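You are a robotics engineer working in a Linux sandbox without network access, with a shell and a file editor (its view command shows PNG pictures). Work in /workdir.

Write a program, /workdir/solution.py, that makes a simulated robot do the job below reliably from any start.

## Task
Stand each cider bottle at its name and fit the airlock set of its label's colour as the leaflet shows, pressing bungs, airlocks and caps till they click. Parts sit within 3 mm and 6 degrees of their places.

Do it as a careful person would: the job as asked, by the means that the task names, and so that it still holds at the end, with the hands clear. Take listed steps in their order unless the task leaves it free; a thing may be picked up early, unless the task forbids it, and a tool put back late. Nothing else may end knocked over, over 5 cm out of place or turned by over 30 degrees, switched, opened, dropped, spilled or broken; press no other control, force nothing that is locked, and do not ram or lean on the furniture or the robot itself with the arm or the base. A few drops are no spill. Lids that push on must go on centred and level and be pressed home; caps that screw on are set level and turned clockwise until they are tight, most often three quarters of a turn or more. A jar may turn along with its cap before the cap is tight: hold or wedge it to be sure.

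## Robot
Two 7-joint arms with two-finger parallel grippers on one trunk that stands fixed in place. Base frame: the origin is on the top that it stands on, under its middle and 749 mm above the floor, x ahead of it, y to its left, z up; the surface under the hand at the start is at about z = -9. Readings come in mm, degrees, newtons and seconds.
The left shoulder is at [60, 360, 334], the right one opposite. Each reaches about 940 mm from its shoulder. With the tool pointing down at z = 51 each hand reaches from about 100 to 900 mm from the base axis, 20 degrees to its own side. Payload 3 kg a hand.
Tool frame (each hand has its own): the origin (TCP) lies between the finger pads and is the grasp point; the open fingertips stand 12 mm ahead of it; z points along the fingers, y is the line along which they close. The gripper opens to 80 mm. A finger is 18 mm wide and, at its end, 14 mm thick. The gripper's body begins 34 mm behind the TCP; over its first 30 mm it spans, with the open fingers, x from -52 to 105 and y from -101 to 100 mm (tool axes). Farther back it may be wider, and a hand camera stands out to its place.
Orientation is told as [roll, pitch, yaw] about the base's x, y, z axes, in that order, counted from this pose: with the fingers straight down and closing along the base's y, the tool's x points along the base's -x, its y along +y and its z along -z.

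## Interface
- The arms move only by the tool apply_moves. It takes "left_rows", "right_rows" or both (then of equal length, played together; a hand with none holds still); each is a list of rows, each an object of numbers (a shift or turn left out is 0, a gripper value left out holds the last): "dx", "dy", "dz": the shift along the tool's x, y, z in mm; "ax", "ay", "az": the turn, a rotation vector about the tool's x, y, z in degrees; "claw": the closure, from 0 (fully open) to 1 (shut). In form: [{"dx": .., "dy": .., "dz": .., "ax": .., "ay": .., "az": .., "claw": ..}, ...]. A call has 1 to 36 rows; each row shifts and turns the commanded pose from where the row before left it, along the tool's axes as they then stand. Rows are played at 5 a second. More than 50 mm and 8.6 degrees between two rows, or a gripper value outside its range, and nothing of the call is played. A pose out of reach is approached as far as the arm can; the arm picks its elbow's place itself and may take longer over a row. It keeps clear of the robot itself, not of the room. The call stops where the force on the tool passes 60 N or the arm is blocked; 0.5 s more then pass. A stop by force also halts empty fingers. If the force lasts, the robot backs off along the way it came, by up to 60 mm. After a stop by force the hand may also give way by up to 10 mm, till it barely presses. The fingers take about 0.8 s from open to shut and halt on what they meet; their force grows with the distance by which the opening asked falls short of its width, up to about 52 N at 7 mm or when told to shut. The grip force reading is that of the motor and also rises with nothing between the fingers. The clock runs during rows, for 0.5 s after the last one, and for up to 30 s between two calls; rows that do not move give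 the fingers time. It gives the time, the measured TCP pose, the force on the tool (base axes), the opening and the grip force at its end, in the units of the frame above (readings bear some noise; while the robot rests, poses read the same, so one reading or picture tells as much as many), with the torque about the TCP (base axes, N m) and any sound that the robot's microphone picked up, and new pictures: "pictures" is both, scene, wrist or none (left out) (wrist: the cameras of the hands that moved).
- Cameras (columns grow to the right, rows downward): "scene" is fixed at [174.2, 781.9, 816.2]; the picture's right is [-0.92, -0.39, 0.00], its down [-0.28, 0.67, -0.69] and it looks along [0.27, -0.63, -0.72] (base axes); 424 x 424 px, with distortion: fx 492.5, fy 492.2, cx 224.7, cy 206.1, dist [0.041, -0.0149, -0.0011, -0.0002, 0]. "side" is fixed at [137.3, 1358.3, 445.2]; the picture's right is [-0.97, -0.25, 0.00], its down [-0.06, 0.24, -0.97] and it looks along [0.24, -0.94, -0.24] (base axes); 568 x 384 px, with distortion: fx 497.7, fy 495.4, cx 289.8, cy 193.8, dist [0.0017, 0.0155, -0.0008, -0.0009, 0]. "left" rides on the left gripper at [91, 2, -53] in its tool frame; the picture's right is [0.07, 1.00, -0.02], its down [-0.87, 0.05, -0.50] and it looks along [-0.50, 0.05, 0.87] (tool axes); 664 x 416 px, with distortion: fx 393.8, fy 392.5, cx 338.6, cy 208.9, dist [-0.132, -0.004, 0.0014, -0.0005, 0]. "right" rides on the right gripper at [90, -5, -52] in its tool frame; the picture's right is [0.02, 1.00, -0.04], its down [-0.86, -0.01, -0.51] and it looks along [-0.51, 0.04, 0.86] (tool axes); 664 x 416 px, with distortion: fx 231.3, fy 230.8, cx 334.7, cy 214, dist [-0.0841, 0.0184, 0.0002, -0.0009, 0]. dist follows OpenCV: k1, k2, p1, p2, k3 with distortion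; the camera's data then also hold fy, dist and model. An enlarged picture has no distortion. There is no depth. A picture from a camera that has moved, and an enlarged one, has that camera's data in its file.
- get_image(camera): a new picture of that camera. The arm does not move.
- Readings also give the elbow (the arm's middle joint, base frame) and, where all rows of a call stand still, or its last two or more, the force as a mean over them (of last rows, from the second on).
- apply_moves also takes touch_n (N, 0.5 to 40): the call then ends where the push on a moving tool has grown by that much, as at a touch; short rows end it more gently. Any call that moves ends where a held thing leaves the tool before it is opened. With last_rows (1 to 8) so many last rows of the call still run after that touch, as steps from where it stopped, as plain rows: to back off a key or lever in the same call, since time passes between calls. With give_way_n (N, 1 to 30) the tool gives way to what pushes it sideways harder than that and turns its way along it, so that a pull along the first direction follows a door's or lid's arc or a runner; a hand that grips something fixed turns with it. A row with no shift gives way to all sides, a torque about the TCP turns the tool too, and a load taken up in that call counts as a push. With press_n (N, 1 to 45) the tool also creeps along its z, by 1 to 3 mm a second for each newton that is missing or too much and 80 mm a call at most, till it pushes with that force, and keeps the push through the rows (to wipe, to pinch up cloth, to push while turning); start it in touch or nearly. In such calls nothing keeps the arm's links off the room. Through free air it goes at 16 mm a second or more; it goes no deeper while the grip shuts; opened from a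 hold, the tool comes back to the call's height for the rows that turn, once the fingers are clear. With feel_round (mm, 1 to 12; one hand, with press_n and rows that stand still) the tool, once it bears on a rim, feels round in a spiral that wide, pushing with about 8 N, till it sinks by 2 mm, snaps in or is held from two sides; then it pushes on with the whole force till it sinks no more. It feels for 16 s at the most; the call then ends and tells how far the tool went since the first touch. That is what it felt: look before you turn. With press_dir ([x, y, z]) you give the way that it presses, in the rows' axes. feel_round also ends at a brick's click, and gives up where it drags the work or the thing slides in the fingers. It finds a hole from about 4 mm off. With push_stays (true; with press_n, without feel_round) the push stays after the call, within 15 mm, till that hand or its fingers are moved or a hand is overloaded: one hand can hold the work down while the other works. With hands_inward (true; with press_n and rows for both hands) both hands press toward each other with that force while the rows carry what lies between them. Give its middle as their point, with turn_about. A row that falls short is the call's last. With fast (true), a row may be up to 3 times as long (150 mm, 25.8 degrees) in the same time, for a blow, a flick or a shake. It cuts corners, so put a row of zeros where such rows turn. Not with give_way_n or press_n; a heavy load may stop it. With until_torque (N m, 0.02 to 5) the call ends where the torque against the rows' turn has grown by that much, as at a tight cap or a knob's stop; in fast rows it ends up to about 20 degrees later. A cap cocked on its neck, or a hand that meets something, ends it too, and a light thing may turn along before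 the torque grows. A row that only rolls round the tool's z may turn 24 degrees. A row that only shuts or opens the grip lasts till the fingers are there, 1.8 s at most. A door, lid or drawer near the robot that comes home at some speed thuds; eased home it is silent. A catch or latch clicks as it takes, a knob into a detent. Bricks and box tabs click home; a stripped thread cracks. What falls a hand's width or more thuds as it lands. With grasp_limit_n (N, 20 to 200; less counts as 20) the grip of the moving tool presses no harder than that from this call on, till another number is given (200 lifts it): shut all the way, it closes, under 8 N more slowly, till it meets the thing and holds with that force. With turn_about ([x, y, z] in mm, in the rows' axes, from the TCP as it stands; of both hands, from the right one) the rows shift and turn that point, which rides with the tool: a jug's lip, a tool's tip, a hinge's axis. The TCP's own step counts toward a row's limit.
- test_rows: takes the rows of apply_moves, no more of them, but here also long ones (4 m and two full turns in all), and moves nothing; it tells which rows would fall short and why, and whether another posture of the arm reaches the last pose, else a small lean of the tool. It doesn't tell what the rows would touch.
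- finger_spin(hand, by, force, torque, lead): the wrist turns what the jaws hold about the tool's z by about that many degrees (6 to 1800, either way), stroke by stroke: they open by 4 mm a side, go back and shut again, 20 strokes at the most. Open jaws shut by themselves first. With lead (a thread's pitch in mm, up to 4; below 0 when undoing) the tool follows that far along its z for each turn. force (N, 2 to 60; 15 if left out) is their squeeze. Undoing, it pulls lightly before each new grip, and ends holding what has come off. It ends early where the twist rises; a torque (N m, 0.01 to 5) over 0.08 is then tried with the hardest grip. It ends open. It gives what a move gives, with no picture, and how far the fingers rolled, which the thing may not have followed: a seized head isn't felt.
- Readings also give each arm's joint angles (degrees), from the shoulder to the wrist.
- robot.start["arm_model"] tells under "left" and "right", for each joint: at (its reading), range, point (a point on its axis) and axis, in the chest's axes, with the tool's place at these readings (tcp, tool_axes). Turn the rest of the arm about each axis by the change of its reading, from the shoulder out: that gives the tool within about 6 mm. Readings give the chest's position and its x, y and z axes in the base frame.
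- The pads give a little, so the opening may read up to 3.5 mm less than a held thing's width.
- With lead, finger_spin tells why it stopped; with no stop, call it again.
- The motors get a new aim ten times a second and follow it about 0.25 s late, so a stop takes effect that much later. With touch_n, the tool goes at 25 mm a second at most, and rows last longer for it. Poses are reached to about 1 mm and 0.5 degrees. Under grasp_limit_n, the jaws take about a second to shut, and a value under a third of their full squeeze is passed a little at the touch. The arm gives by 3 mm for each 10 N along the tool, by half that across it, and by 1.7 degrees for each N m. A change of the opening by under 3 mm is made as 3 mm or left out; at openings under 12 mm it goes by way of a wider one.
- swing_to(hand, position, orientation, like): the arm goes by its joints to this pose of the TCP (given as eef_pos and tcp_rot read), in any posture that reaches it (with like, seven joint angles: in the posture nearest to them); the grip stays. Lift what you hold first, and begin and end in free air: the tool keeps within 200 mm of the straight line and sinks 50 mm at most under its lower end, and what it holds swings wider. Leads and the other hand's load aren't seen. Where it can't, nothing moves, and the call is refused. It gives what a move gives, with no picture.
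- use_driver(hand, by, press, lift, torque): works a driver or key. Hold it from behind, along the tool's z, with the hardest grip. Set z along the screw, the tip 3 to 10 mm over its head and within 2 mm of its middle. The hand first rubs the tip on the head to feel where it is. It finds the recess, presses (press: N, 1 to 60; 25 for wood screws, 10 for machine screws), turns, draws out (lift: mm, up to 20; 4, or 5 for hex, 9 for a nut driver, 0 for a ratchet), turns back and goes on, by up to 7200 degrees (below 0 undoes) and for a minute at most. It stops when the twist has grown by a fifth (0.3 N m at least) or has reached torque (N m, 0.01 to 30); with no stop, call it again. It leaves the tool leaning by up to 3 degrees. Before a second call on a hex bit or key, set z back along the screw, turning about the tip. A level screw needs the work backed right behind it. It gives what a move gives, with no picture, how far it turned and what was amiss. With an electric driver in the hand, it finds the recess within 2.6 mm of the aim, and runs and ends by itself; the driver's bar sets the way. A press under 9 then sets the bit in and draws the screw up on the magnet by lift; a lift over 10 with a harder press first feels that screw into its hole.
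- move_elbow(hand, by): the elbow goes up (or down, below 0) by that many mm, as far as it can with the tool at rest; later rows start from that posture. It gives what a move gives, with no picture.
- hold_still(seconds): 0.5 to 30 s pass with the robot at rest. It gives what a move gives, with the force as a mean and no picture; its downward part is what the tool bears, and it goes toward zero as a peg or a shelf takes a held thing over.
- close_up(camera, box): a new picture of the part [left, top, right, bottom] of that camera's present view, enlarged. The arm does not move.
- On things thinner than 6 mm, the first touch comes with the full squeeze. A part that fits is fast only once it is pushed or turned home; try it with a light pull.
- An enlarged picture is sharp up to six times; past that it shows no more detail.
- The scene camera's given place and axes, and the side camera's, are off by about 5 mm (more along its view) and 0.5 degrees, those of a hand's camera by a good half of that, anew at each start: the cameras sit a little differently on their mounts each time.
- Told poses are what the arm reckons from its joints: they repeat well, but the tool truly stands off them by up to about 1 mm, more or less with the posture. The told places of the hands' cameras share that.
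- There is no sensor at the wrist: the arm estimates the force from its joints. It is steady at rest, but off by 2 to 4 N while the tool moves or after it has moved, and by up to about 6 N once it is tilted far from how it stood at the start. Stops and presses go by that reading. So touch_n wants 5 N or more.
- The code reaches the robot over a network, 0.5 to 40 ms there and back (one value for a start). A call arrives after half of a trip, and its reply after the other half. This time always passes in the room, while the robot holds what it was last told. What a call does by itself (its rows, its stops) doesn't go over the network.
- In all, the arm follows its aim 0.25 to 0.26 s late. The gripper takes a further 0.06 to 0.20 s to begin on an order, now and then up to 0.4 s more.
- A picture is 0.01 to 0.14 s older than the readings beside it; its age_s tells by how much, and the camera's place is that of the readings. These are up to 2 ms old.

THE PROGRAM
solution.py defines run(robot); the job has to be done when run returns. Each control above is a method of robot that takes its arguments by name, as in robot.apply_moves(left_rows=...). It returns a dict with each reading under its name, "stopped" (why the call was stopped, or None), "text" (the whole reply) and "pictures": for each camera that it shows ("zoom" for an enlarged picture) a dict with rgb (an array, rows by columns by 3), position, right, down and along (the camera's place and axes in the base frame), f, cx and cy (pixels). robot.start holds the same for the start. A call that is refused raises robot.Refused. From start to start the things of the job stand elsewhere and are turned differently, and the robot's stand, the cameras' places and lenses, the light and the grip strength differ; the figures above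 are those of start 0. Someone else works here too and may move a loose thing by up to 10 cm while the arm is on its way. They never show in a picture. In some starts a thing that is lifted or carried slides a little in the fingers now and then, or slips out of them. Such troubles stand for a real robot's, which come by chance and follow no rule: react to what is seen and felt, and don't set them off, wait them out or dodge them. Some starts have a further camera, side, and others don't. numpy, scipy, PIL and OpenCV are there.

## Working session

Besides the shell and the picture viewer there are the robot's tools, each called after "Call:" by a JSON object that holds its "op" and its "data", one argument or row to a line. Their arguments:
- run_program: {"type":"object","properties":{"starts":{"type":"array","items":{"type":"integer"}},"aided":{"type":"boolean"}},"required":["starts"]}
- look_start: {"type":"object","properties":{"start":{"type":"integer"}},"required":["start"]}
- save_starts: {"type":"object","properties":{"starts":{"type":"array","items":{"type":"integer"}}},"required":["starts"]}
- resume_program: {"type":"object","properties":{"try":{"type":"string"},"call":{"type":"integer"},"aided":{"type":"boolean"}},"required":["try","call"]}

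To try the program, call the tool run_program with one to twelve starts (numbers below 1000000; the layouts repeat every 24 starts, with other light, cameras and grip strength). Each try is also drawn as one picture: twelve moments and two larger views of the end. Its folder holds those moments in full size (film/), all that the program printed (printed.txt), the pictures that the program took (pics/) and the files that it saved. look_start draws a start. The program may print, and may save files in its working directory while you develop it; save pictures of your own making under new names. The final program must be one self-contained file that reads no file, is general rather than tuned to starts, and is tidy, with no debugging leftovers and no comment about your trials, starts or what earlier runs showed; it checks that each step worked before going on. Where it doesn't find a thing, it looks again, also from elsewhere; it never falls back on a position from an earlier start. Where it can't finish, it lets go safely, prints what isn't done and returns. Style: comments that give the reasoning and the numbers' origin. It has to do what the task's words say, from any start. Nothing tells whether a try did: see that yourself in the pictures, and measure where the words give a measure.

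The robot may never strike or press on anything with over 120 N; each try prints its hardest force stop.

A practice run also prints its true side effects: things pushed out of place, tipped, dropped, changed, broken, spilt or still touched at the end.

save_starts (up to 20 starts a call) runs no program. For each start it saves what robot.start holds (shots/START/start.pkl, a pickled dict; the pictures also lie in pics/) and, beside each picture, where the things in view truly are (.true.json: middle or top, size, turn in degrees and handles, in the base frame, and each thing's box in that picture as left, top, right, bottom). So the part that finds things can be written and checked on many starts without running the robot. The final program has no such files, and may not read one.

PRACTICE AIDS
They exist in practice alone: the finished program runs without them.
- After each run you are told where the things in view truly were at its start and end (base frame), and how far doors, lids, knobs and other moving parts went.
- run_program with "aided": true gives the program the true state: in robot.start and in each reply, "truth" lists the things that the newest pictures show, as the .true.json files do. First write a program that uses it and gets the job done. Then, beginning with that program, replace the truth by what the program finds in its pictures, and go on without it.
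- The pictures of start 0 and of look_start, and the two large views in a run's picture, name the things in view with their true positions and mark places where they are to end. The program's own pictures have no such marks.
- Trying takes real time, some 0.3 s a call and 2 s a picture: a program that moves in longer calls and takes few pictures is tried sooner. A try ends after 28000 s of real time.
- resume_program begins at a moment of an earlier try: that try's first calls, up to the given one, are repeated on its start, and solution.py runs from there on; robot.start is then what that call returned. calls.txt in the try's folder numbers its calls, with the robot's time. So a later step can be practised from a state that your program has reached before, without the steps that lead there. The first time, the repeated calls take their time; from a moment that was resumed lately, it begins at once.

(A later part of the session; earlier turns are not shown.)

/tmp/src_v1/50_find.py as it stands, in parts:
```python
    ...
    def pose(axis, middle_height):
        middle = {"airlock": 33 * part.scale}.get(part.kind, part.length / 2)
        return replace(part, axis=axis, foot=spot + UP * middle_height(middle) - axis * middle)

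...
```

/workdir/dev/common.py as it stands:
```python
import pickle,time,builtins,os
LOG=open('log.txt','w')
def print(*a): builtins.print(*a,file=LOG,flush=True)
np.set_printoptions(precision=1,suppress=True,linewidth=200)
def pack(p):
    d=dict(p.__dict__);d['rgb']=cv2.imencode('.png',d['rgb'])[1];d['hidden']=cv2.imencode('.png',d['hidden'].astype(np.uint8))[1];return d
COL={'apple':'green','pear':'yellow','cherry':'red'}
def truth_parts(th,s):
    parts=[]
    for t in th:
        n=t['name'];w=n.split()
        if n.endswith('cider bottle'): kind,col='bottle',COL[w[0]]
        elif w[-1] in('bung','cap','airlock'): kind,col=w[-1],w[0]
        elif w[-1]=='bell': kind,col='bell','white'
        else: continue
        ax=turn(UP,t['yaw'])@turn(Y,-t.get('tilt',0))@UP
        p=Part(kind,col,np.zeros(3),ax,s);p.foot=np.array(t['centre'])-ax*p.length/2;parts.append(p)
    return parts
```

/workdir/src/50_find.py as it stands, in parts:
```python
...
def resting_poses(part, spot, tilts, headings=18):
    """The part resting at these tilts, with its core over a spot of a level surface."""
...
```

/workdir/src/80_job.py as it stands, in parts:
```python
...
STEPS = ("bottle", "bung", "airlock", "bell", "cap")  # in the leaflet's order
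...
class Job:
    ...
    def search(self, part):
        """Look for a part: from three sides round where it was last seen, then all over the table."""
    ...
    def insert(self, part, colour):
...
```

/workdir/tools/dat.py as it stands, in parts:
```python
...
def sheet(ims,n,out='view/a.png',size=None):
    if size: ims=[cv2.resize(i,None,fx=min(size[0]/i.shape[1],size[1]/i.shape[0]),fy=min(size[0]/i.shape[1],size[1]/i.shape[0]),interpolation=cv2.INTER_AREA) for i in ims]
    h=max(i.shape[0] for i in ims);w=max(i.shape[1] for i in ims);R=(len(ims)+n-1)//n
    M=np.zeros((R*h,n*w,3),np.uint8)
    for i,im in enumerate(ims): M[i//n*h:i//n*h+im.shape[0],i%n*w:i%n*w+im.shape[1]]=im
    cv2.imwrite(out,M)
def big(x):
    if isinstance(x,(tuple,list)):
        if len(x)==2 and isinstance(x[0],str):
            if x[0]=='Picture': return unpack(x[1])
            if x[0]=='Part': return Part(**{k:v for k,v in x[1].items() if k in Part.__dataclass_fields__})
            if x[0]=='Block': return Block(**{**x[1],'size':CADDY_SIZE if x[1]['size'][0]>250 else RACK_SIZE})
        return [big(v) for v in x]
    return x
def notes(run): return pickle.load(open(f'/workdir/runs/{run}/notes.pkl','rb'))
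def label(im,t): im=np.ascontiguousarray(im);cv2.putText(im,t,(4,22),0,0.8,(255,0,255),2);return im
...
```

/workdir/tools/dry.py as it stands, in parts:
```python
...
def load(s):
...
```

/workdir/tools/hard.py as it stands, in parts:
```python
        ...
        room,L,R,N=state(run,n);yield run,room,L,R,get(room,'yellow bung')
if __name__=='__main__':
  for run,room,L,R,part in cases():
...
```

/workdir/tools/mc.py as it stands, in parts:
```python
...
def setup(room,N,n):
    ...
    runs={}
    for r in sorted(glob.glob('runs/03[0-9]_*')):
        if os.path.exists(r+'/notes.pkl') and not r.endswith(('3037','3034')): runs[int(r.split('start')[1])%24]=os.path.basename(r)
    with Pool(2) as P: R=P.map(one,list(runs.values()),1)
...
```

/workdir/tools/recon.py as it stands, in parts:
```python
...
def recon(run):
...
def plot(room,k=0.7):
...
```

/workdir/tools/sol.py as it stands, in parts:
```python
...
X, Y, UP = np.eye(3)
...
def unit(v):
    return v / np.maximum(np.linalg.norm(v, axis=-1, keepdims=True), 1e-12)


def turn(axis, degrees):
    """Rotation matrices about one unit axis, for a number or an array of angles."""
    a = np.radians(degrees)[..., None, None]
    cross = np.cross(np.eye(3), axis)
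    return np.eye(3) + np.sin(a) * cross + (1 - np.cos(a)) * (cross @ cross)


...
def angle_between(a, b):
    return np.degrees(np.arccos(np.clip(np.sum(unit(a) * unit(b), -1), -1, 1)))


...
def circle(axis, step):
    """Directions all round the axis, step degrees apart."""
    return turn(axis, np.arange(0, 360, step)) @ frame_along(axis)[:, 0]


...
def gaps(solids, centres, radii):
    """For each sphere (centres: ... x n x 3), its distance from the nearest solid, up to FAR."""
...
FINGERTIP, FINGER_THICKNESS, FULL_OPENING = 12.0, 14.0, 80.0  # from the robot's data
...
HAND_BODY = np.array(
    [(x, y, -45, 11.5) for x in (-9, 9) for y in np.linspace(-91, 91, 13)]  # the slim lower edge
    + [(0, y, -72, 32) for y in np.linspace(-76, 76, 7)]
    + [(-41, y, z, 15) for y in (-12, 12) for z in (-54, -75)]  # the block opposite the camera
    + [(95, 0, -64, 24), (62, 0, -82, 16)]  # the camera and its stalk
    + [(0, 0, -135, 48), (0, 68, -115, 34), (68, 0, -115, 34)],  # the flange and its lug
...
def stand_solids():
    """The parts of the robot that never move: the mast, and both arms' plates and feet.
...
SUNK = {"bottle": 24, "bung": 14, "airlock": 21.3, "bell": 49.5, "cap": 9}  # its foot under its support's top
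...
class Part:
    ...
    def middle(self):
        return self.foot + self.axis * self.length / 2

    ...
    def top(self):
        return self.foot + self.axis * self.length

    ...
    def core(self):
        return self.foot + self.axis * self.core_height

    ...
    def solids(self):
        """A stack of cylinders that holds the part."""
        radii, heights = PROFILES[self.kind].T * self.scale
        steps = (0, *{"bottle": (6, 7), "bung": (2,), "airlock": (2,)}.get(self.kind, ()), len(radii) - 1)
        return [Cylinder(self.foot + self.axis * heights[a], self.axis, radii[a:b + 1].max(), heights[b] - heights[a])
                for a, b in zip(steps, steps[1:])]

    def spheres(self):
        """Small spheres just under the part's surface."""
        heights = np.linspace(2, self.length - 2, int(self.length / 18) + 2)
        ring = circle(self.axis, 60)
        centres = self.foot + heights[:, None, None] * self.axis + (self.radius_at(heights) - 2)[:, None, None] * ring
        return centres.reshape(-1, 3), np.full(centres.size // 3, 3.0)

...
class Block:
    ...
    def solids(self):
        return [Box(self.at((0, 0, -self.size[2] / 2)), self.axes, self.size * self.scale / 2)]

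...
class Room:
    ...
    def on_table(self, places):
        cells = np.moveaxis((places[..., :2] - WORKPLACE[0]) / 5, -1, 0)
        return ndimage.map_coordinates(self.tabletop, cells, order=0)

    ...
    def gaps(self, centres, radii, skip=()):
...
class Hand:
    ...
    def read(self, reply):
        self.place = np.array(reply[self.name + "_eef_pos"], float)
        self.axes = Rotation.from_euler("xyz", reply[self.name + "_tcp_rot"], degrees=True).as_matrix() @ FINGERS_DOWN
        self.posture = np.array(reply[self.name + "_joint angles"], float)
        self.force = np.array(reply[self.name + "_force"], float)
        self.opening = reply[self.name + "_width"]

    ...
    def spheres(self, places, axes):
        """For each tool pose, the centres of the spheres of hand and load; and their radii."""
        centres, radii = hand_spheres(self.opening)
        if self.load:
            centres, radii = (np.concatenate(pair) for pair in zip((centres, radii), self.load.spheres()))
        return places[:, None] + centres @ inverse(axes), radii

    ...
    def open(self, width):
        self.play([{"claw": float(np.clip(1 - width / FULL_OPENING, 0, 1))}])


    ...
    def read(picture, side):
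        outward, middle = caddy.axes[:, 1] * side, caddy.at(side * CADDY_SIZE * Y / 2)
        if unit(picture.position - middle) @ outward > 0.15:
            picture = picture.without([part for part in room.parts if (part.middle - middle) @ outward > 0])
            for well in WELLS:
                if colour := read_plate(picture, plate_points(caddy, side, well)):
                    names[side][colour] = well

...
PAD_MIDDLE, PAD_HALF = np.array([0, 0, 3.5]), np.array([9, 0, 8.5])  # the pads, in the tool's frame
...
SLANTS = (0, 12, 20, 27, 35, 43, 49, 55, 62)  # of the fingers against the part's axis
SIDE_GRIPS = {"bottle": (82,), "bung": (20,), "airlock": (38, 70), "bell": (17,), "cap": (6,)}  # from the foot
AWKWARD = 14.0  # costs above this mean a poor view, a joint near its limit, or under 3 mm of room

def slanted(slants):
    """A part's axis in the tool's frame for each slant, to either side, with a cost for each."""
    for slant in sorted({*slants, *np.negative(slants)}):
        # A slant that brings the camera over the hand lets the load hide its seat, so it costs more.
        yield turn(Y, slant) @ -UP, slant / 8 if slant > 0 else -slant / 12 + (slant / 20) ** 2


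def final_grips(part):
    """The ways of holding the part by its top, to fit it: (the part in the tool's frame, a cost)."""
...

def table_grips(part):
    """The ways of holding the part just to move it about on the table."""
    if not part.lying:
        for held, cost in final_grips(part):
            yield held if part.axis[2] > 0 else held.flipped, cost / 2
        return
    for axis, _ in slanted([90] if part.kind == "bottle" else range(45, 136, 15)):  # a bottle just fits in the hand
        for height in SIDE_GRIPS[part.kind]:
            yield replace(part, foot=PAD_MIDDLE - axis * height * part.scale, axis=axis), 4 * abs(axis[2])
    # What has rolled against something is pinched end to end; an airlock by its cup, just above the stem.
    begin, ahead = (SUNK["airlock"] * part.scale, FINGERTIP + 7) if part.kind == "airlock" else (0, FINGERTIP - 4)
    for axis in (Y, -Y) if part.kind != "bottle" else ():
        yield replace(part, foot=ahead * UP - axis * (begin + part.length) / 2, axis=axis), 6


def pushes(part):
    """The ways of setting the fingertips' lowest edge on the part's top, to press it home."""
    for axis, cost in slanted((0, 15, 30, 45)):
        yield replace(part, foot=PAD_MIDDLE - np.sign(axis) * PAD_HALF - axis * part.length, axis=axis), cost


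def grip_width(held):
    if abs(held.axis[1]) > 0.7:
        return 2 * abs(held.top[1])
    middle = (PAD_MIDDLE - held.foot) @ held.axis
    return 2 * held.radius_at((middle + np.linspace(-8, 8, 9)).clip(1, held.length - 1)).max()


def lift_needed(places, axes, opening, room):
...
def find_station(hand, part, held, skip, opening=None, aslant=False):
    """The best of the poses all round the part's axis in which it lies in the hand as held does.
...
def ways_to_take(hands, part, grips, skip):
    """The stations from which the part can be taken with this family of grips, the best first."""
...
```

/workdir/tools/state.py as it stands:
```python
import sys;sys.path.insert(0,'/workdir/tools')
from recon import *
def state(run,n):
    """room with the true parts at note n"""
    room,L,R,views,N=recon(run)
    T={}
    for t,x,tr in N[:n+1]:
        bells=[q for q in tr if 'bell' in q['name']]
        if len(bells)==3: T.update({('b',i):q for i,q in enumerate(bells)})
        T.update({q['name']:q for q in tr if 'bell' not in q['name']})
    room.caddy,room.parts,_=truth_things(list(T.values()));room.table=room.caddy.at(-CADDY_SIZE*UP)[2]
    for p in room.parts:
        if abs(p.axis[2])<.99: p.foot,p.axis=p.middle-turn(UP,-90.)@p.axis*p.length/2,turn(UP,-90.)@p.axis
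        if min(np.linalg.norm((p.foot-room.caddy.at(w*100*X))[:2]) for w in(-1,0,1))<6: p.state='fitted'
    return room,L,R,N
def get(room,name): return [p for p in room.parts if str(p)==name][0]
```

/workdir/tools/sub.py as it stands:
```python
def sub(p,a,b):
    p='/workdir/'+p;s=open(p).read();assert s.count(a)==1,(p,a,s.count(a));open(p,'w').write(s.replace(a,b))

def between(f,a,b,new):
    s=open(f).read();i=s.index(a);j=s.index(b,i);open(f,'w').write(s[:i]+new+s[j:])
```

View /workdir/view/a.png

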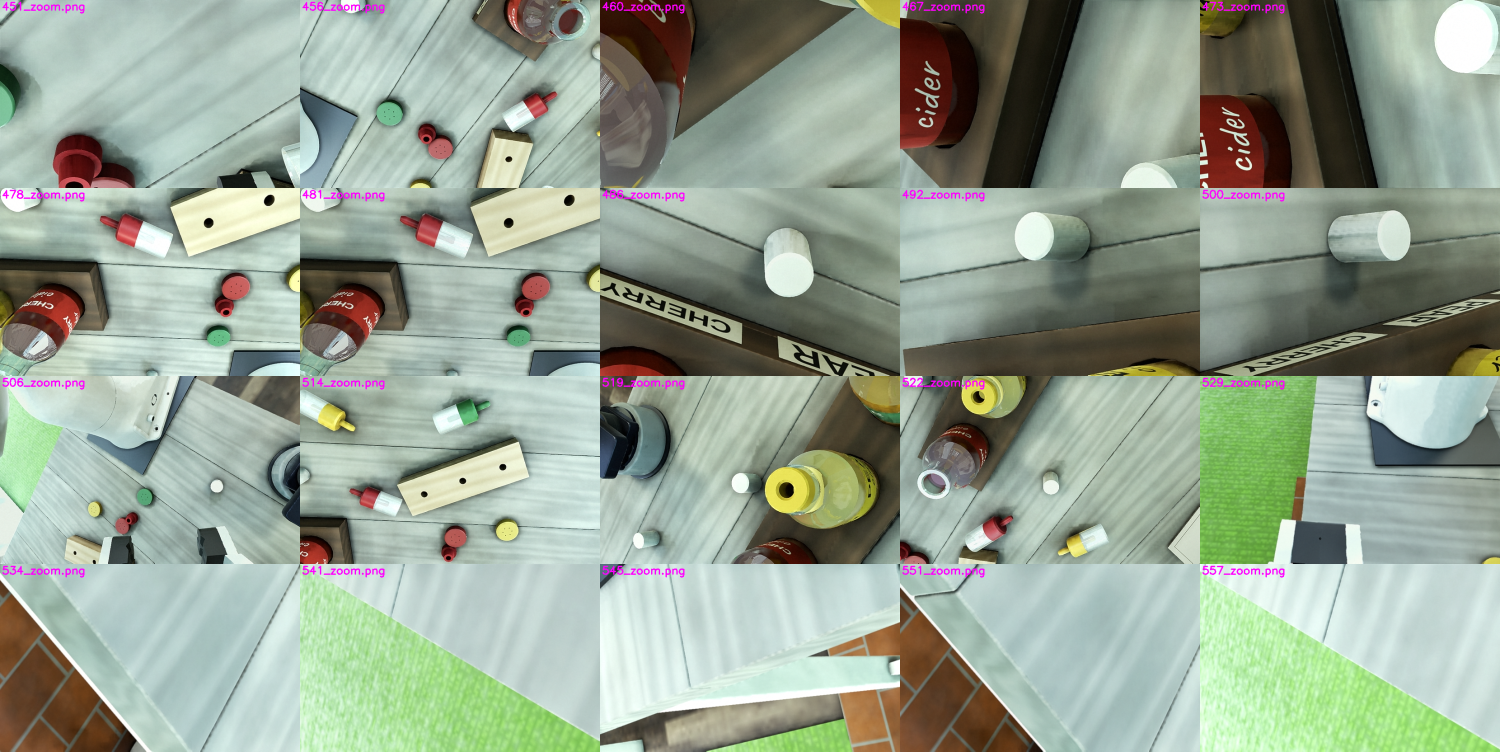

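```bash
cd /workdir && cat tools/recon.py tools/hard.py; cat > tools/mc3.py <<'E'
"""Monte Carlo: the part about to be taken tumbles 20-160 mm or until it meets something; cases with no grip -> data/hard3.pkl"""
from mc import *
def one(run):
    room,L,R,views,N=recon(run);rng=np.random.default_rng(1);out=[];seen=set();count=[]
    stand=true_stand()
    for n,(t,x,tr) in enumerate(N):
        if t!='measure' or N[n-1][0]!='plan': continue
        want=big(x[1]);setup(room,N,n)
        part=min([p for p in room.parts if str(p)==str(want)],key=lambda p:np.linalg.norm(p.middle-want.middle))
        if part.state!='loose' or (str(part) in seen and part.kind!='bell'): continue
        seen.add(str(part));k=0;spot=np.append(part.core[:2],room.table)
        for _ in range(40):
            way=turn(UP,rng.uniform(0,360))@X;far=rng.uniform(20,160)
            tilt=rng.choice({'bottle':[90],'bung':[69,69,69,180],'airlock':[90],'bell':[90],'cap':[0,180]}[part.kind])
            poses=list(resting_poses(part,spot,[tilt],36));pose=poses[rng.integers(len(poses))]
            c,r=pose.spheres();ds=np.arange(0,far,2.)
            keep,room.stand=room.stand,stand
            free=room.gaps(c+ds[:,None,None]*way,r,[part]).min(1)>-0.5
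            room.stand=keep
            if not free.any(): continue
            first=free.argmax();last=first+(np.append(free[first:],False)).argmin()-1
            part.foot,part.axis=pose.foot+ds[last]*way,pose.axis
            if not room.on_table(part.middle[None])[0]: continue
            count.append(part.kind);k+=1
            if not any(find_station(h,part,held,[part],aslant=True).cost<np.inf for held,_ in sorted(table_grips(part),key=lambda g:g[1]) for h in(L,R)): out.append((run,n,room.parts.index(part),part.foot,part.axis,part.kind))
            if k==4: break
    return count,out
def true_stand():
    s=stand_solids()
    return [replace(x,radius=x.radius-22) if isinstance(x,Cylinder) and x.radius>80 else x for x in s]
def layouts():
    runs={}
    for r in sorted(glob.glob('runs/03[0-9]_*')):
        if os.path.exists(r+'/notes.pkl') and not r.endswith(('3037','3034')): runs[int(r.split('start')[1])%24]=os.path.basename(r)
    return list(runs.values())
if __name__=='__main__':
    from collections import Counter
    with Pool(2) as P: R=P.map(one,layouts(),1)
    H=sum((o for _,o in R),[]);pickle.dump(H,open('data/hard3.pkl','wb'));print(Counter(sum((c for c,_ in R),[])),Counter(h[-1] for h in H))
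E
time timeout 560 python3 tools/mc3.py
```

```text
import sys;sys.path.insert(0,'/workdir/tools')
from dat import *
class Rb: pass
def recon(run):
    N=notes(run);r=Rb();r.start=pickle.load(open('shots/0/start.pkl','rb'))
    d={t:(x,tr) for t,x,tr in N[::-1]}
    points,views=big(d['survey'][0]);points=points.astype(float);caddy,errors,near=big(d['calibrated'][0])
    room=Room();room.map_table(points);room.caddy=caddy;room.table=caddy.at(-CADDY_SIZE*UP)[2]
    views=[p.corrected(errors[p.hand]) for p in handed(views)]
    room.rack,ag=find_block(room,views,RACK_SIZE,caddy.scale)
    room.parts=big(d['found'][0]);room.map_clutter(points)
    L=Hand('left',r,room);R=Hand('right',r,room);L.other=R;R.other=L;L.posture=L.parked;R.posture=R.parked
    return room,L,R,views,N
def plot(room,k=0.7):
    H=int(900*k);W=int(1500*k);im=np.full((H,W,3),230,np.uint8);f=lambda p:(int((750-p[1])*k),int((850-p[0])*k))
    h=(room.clutter==0).sum(2)*10
    for i,j in zip(*np.nonzero(h)):
        p=room.LOW[:2]+np.array([i,j])*10;cv2.rectangle(im,f(p),f(p+10),[int(v) for v in cv2.applyColorMap(np.uint8([[min(255,h[i,j]*.7)]]),cv2.COLORMAP_TURBO)[0,0]],-1)
    for b in(room.caddy,room.rack): cv2.polylines(im,[np.array([f(b.at(b.size*(x,y,0)/2)) for x,y in((1,1),(1,-1),(-1,-1),(-1,1))])],True,(0,60,120),2)
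    for y in(360,-360): cv2.circle(im,f((60,y)),int(92*k),(0,0,0),1)
    C={'red':(0,0,255),'green':(0,160,0),'yellow':(0,190,220),'white':(120,120,120)}
    for p in room.parts:
        for t in np.linspace(0.5,p.length-.5,12): cv2.circle(im,f(p.foot+t*p.axis),int(p.radius_at(t)*k),C[p.colour],-1)
    return im
if __name__=='__main__':
    sheet([label(plot(recon(r)[0],0.5),r) for r in sys.argv[1:]],2)
import sys;sys.path.insert(0,'/workdir/tools')
from mc import *
from itertools import groupby
def cases():
    H=pickle.load(open('data/hard0.pkl','rb'))
    for run,g in groupby(H,key=lambda h:h[0]):
        room,L,R,views,N=recon(run)
        for _,n,i,foot in g:
            setup(room,N,n);part=room.parts[i];part.foot=foot;yield run,room,L,R,part
    for run,n in(('036_start3034',33),('036_start3037',30)):
        room,L,R,N=state(run,n);yield run,room,L,R,get(room,'yellow bung')
if __name__=='__main__':
  for run,room,L,R,part in cases():
    W=ways_to_take([L,R],part,table_grips,[]);why=''
    if not W:
        loose=[p for p in room.parts if p.state=='loose'];fit=[p for p in room.parts if p.state=='fitted']
        why=[n for n,s in(('loose',loose),('fitted',fit),('caddy+fitted',fit+[room.caddy]),('rack',[room.rack])) if ways_to_take([L,R],part,table_grips,s)]
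        c,r=part.spheres();why+=['stand %.0f caddy %.0f any %.0f'%(gaps(room.stand,c,r).min(),gaps(room.caddy.solids(),c,r).min(),room.gaps(c,r,[part]).min())]
    print(run[9:],part,part.middle.round()[:2],W and round(W[0].cost),why)
Counter({'bell': 292, 'bung': 276, 'airlock': 276, 'cap': 276, 'bottle': 272}) Counter({'bottle': 77, 'bell': 59, 'bung': 41, 'cap': 14, 'airlock': 4})
real	0m39.717s
user	1m14.968s
sys	0m1.739s
```

```bash
cd /workdir && cp data/hard3.pkl data/hard30.pkl && cat > tools/hard3.py <<'E'
import sys;sys.path.insert(0,'/workdir/tools')
from mc3 import *
from itertools import groupby
from collections import Counter
H=pickle.load(open('data/hard30.pkl','rb'))
def cases(only=None):
    for run,g in groupby(H,key=lambda h:h[0]):
        if only and run!=only: continue
        room,L,R,views,N=recon(run)
        for _,n,i,foot,axis,kind in g:
            setup(room,N,n);part=room.parts[i];part.foot,part.axis=foot,axis;yield run,room,L,R,part
def nearest(room,part):
    c,r=part.spheres();S=true_stand()
    d={'mast':gaps(S[:3],c,r).min(),'plate':gaps([S[3],S[6]],c,r).min(),'foot':gaps(S[4:6]+S[7:],c,r).min(),'caddy':gaps(room.caddy.solids(),c,r).min(),'rack':gaps(room.rack.solids(),c,r).min(),
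       'loose':gaps([s for p in room.parts if p is not part and p.state=='loose' for s in p.solids()],c,r).min()}
    d['clutter']=room.gaps(c,r,[part]).min()+23
    k=min(d,key=d.get);return k,round(d[k])
def why(only):
    out=[]
    for run,room,L,R,part in cases(only):
        loose=[p for p in room.parts if p.state=='loose']
        out.append((part.kind,'freed by loose' if ways_to_take([L,R],part,table_grips,loose) else nearest(room,part)[0]+('' if nearest(room,part)[1]<4 else ' near')))
    return out
if __name__=='__main__':
    with Pool(2) as P: R=sum(P.map(why,sorted({h[0] for h in H}),1),[])
    for kind in STEPS: print(kind,Counter(w for k,w in R if k==kind).most_common())
E
time timeout 560 python3 tools/hard3.py
cat > tools/drops.py <<'E'
"""what really happened to dropped or moved parts in the logged runs"""
import glob,pickle,re,os
import numpy as np
for d in sorted(glob.glob('runs/0[23]*_start*')):
    if not os.path.exists(d+'/log.txt'): continue
    try: N=pickle.load(open(d+'/notes.pkl','rb'))
    except Exception: continue
    L=open(d+'/log.txt').read().split('\n');n=0;pos=None;wait=None
    for l in L:
        m=re.match(r' +\d+ \w+ [lr] [\d.]+ \[(.*?)\]',l)
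        if m and not wait: pos=np.array(m[1].split(),float)
        m=re.search(r'the (\w+) (\w+) is not in the fingers',l)
        if m: wait=m[2]
        if 'left the tool' in l: wait=wait or '?'
        m=re.match(r'#\d+ examine \w+ (\w+) \d ([\d.]+) \[(.*?)\] \[(.*?)\]',l)
        if m and wait and float(m[2])>.45:
            p=np.array(m[3].split(),float);print(m[1],int(pos[2]),int(np.linalg.norm((p-pos)[:2])),m[4].split()[2]);wait=None
E
python3 tools/drops.py | sort | awk '{k[$1]=k[$1]" "$2"/"$3"/"$4} END{for(i in k) print i,k[i]}'
```

```text
bottle [('freed by loose', 23), ('plate near', 19), ('caddy', 10), ('plate', 9), ('mast near', 8), ('loose near', 3), ('foot', 2), ('caddy near', 1), ('clutter near', 1), ('loose', 1)]
bung [('caddy', 14), ('freed by loose', 10), ('mast near', 4), ('plate', 4), ('rack', 3), ('mast', 1), ('caddy near', 1), ('plate near', 1), ('rack near', 1), ('loose near', 1), ('clutter near', 1)]
airlock [('clutter near', 2), ('rack near', 1), ('caddy', 1)]
bell [('caddy', 27), ('mast near', 8), ('mast', 7), ('plate', 7), ('rack', 4), ('clutter near', 3), ('caddy near', 2), ('freed by loose', 1)]
cap [('plate', 12), ('mast', 2)]
bung  75/93/-0. 80/87/0.4
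bell  128/84/0.
cap  141/33/-1. 87/23/1.
airlock  114/0/1. 118/0/1. 163/55/-0. 54/35/0. 65/77/0. 67/33/-0. 67/52/-0. 89/7/-0.
bottle  128/49/0. 171/0/1. 183/89/-0. 185/102/-0. 185/98/-0. 189/108/0. 189/2/1. 195/111/-0.
real	0m20.205s
user	0m38.225s
sys	0m1.067s
```

```bash
cd /workdir && cat > tools/hard4.py <<'E'
from hard3 import *
def why(only):
    out=[]
    for run,room,L,R,part in cases(only):
        if part.kind!=sys.argv[1]: continue
        loose=[p for p in room.parts if p.state=='loose' and p is not part]
        ok=False
        for room.trim in(0,15):
            ok=ok or any(ways_to_take([L,R],part,g,loose) for g in(table_grips,final_grips))
        room.trim=0
        if ok: continue
        im=plot(room,0.7);f=lambda p:(int((750-p[1])*.7),int((850-p[0])*.7))
        cv2.circle(im,f((0,0)),int(58*.7),(0,0,0),1)
        for y in(360,-360): cv2.rectangle(im,f((160,y+98)),f((-100,y-98)),(90,90,90),1)
        cv2.line(im,f(part.foot),f(part.top),(255,0,255),2)
        im=cv2.copyMakeBorder(im,200,200,200,200,cv2.BORDER_CONSTANT);x,y=f(part.middle)
        out.append(label(im[y+70:y+330,x+70:x+330].copy(),run[9:]))
    return out
if __name__=='__main__':
    with Pool(2) as P: R=sum(P.map(why,sorted({h[0] for h in H}),1),[])
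    print(len(R));sheet(R[:40],8,size=(170,170))
E
python3 tools/hard4.py bottle
```

```text
30
```

View /workdir/view/a.png

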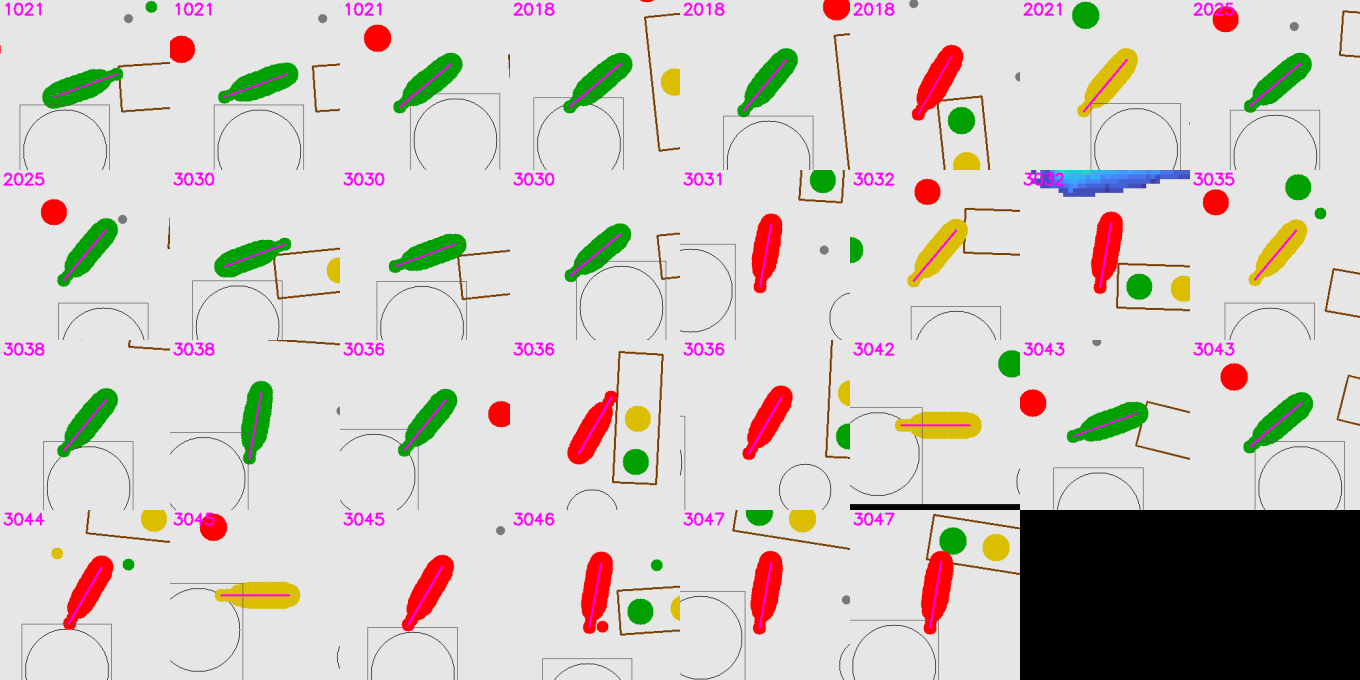

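```bash
cd /workdir && cat > tools/hard5.py <<'E'
from hard3 import *
def fam(heights,slants):
    def g(part):
        for axis,_ in slanted(slants):
            for h in heights: yield replace(part,foot=PAD_MIDDLE-axis*h*part.scale,axis=axis),0
    return g
F={'55':fam([55],[90]),'30':fam([30],[90]),'12':fam([12],[90]),'foot':fam([14],[105,120,135]),'neck':fam([138],[75,90])}
def why(only):
    out=[]
    for run,room,L,R,part in cases(only):
        loose=[p for p in room.parts if p.state=='loose' and p is not part]
        room.trim=15
        if any(ways_to_take([L,R],part,g,loose) for g in(table_grips,final_grips)): continue
        if part.kind=='bottle':
            out.append(('bottle',tuple(k for k,g in F.items() if ways_to_take([L,R],part,g,loose))))
        elif part.kind!='cap':
            proxy=replace(part,kind='cap',axis=UP,foot=np.append(part.core[:2],room.table))
            out.append((part.kind,'proxy' if ways_to_take([L,R],proxy,table_grips,loose+[part]) else nearest(room,part)[0]))
        else: out.append(('cap',nearest(room,part)[0]))
    return out
if __name__=='__main__':
    with Pool(2) as P: R=sum(P.map(why,sorted({h[0] for h in H}),1),[])
    for kind in STEPS: print(kind,Counter(w for k,w in R if k==kind).most_common())
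E
python3 tools/hard5.py; grep -h -A12 "plan .* bung" runs/037_start304[0-4]/log.txt | grep apply | awk '{print $NF}' | sort -n | uniq -c | awk '$2>5 && $2<30' | tr '\n' ' '
```

```text
bottle [(('55', '30', '12', 'foot'), 11), (('foot',), 7), (('30', '12', 'foot'), 5), (('12', 'foot'), 3), ((), 2), (('neck',), 1), (('55', '30', '12'), 1)]
bung [('proxy', 19), ('caddy', 5), ('plate', 2)]
airlock [('proxy', 3)]
bell [('proxy', 25), ('mast', 11), ('caddy', 5), ('plate', 4)]
cap [('plate', 12), ('mast', 2)]
      3 18.2       2 18.4       2 18.7       3 18.9       1 19.1       1 20.2       2 20.3       5 20.5       7 20.9       1 21.2       3 21.3       2 21.5       2 21.8       1 22.8       1 24.0       2 24.3       2 24.5       1 24.6       1 24.8       1 25.0       1 25.2       1 25.3       1 25.5       1 25.6       1 26.2       1 27.0 
```

```bash
cd /workdir && python3 - <<'E'
import sys; sys.path.insert(0,'tools')
from sub import sub,between
between('src/70_plan.py','def table_grips(part):','def pushes(part):','''def table_grips(part):
    """The ways of holding the part just to move it about on the table."""
    def at_pads(height, axis):
        return replace(part, foot=PAD_MIDDLE - axis * height * part.scale, axis=axis)

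    if not part.lying:
        for held, cost in final_grips(part):
            yield held if part.axis[2] > 0 else held.flipped, cost / 2
    elif part.kind == "bottle":
        for height, slant, cost in BOTTLE_GRIPS:
            yield from ((at_pads(height, axis), cost) for axis, _ in slanted([slant]))
    else:
        for (axis, _), height in product(slanted(range(30, 151, 15)), SIDE_GRIPS[part.kind]):
            yield at_pads(height, axis), 4 * abs(axis[2])
        # What has rolled against something is pinched end to end; an airlock by its cup, just above the stem.
        begin, ahead = (SUNK["airlock"] * part.scale, FINGERTIP + 7) if part.kind == "airlock" else (0, FINGERTIP - 4)
        for axis in (Y, -Y):
            yield replace(part, foot=ahead * UP - axis * (begin + part.length) / 2, axis=axis), 6
        # Failing that, a stubby part is pinched askew, and the jaws turn it one way or the other.
        for axis, skew in product(circle(Y, 15), (-2.2, -1, -0.5, 0.5, 1, 2.2) * (part.kind != "airlock")):
            yield at_pads(part.core_height / part.scale, unit(axis + skew * Y)), AWKWARD


def is_askew(held):
    return 0.3 < abs(held.axis[1]) < 0.95


''')
sub('src/70_plan.py','''SIDE_GRIPS = {"bottle": (82,), "bung": (20,), "airlock": (38, 70), "bell": (17,), "cap": (6,)}  # from the foot
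''','''SIDE_GRIPS = {"bung": (20,), "airlock": (38, 70), "bell": (17,), "cap": (6,)}  # from the foot
# For a lying bottle: height, slant and cost. It hangs best from just under its shoulder. Its body only
# just fits in the hand, so the fingers can slant only at its foot.
BOTTLE_GRIPS = ((82, 90, 0), (55, 90, 6), (30, 90, 12), (20, 105, 18), (20, 120, 20), (20, 135, 22))
''')
sub('src/70_plan.py','''    if abs(held.axis[1]) > 0.7:
        return 2 * abs(held.top[1])
''','''    if abs(held.axis[1]) > 0.3:  # askew or end to end: the rim of its top stands out farthest
        return 2 * (abs(held.top[1]) + held.radius * np.hypot(*held.axis[::2]))
''')
E
python3 tools/build.py dev/common.py dev/log.py
python3 - <<'E'
import sys;sys.path.insert(0,'/workdir/tools')
from sol import *
for kind in STEPS:
    p=next(resting_poses(Part(kind,'red',np.zeros(3),UP,1.0),np.zeros(3),[90]))
    bad=sorted({(round(float(angle_between(h.axis,-UP))),round(float((PAD_MIDDLE-h.foot)@h.axis)),round(float(gaps(h.solids(),HAND_BODY[:,:3],HAND_BODY[:,3]).min()),1)) for h,c in table_grips(p)},key=lambda t:t[2])
    print(kind,bad[:9])
E
sed -i 's/if part.kind!=sys.argv\[1\]/if part.kind not in sys.argv[1:]/; s/R\[:40\],8,size=(170,170)/R[:45],9,size=(150,150)/' tools/hard4.py; time python3 tools/hard4.py bottle bung bell cap airlock
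```

```text
bottle [(135, 20, 1.1), (120, 20, 2.2), (105, 20, 2.2), (90, 30, 6.1), (90, 82, 6.1), (90, 55, 6.1)]
bung [(150, 20, 15.8), (135, 20, 15.8), (120, 20, 18.4), (45, 13, 18.7), (47, 13, 18.7), (39, 13, 18.7), (52, 13, 18.7), (51, 13, 18.8), (63, 13, 19.0)]
airlock [(150, 70, -11.5), (30, 38, -10.3), (135, 70, -2.7), (135, 70, -0.1), (45, 38, -0.1), (150, 38, 3.3), (120, 70, 6.7), (60, 38, 9.3), (120, 70, 9.5)]
bell [(150, 17, 17.4), (39, 17, 17.4), (30, 17, 17.4), (45, 17, 17.4), (135, 17, 17.4), (141, 17, 17.4), (27, 17, 17.5), (153, 17, 17.5), (30, 17, 17.6)]
cap [(63, 6, 17.1), (78, 6, 17.1), (102, 6, 17.1), (101, 6, 17.1), (117, 6, 17.1), (79, 6, 17.1), (111, 6, 17.2), (60, 6, 17.2), (107, 6, 17.2)]
42
real	3m38.739s
user	6m50.586s
sys	0m1.607s
```

View /workdir/view/a.png

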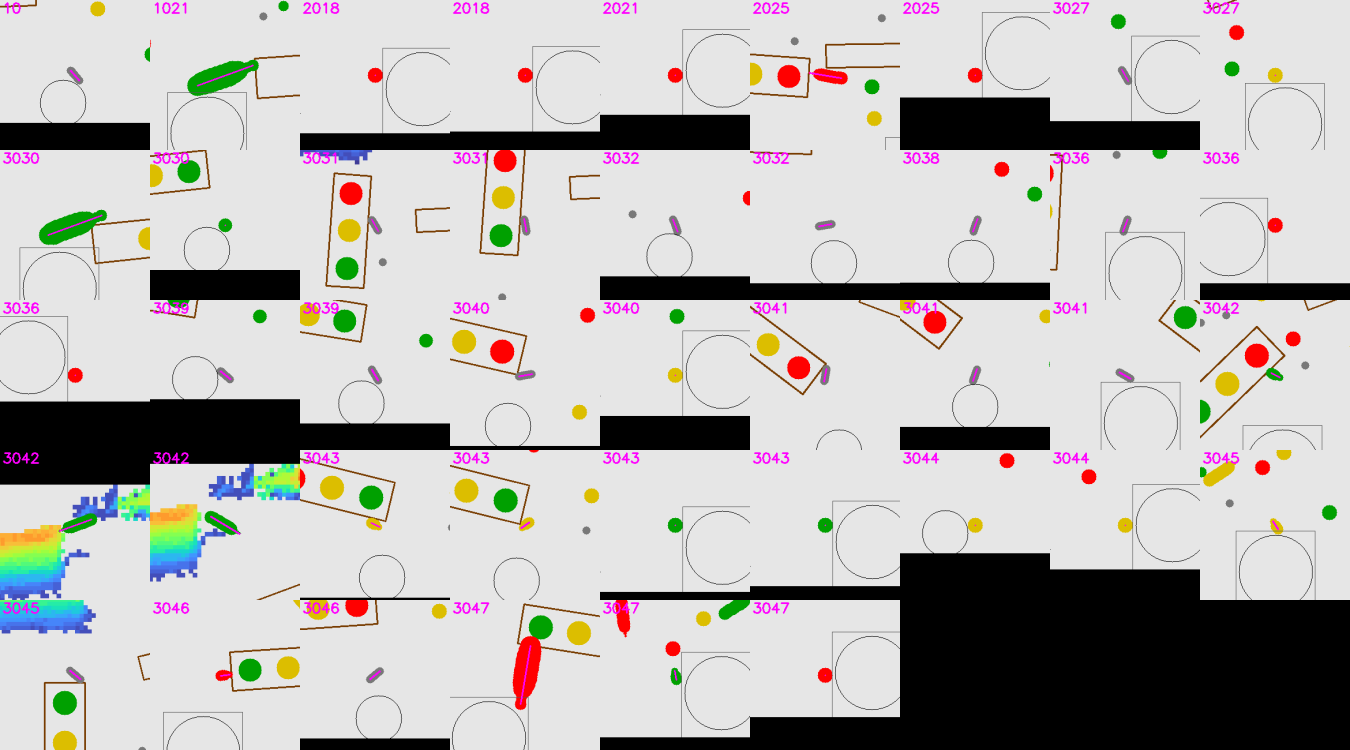

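```bash
cd /workdir && cat > tools/hard6.py <<'E'
from hard3 import *
def can(L,R,part,skip,fam=table_grips,opening=None):
    return any(find_station(h,part,held,[part]+skip,opening,aslant=True).cost<np.inf for held,_ in sorted(fam(part),key=lambda g:g[1]) for h in(L,R))
def why(only):
    out=[];mine=[h for h in H if h[0]==only]
    for h,(run,room,L,R,part) in zip(mine,cases(only)):
        loose=[p for p in room.parts if p.state=='loose' and p is not part];room.trim=15
        if can(L,R,part,loose): continue
        ring=circle(UP,15);c=part.middle+ring*25
        way=unit(((room.gaps(c,20.,loose+[part])+room.gaps(c+60*UP,20.,loose+[part]))[:,None]*ring).sum(0));foot=part.foot
        top=replace(part,kind='cap',axis=UP,foot=np.append(part.middle[:2],part.spheres()[0][:,2].max()-9))
        touch=any(find_station(hd,top,held,[part]+loose,0,aslant=True).cost<np.inf for held,_ in pushes(top) for hd in(L,R))
        near=nearest(room,part)[0]
        for d in(4,7,15,30,99):
            part.foot=foot+d*way
            if d==99 or can(L,R,part,loose): break
        out.append((h,(part.kind,near,d,touch)))
    return out
if __name__=='__main__':
    with Pool(2) as P: R=sum(P.map(why,sorted({h[0] for h in H}),1),[])
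    pickle.dump([h for h,_ in R],open('data/hard31.pkl','wb'))
    print(sorted(Counter(w for _,w in R).items()))
E
time timeout 570 python3 tools/hard6.py
```

```text
[(('airlock', 'caddy', 15, True), 1), (('airlock', 'clutter', 4, False), 1), (('airlock', 'mast', 15, True), 1), (('bell', 'caddy', 4, True), 5), (('bell', 'mast', 4, True), 2), (('bell', 'mast', 15, False), 1), (('bell', 'mast', 15, True), 2), (('bell', 'mast', 30, True), 2), (('bell', 'mast', 99, False), 1), (('bell', 'mast', 99, True), 1), (('bell', 'plate', 4, False), 3), (('bell', 'plate', 15, False), 2), (('bottle', 'caddy', 4, True), 1), (('bottle', 'caddy', 7, True), 1), (('bottle', 'caddy', 30, True), 1), (('bottle', 'caddy', 99, True), 2), (('bottle', 'mast', 4, True), 1), (('bottle', 'mast', 15, True), 1), (('bottle', 'mast', 99, True), 2), (('bottle', 'plate', 15, True), 3), (('bottle', 'plate', 30, True), 2), (('bottle', 'plate', 99, True), 5), (('bung', 'caddy', 15, True), 2), (('bung', 'caddy', 30, True), 1), (('bung', 'caddy', 99, False), 1), (('bung', 'mast', 15, True), 1), (('bung', 'plate', 7, False), 2), (('bung', 'plate', 15, False), 1), (('cap', 'mast', 7, True), 1), (('cap', 'mast', 30, False), 1), (('cap', 'plate', 4, False), 1), (('cap', 'plate', 7, False), 5), (('cap', 'plate', 15, False), 4), (('cap', 'plate', 30, False), 2)]
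real	1m14.722s
user	2m24.789s
sys	0m1.346s
```

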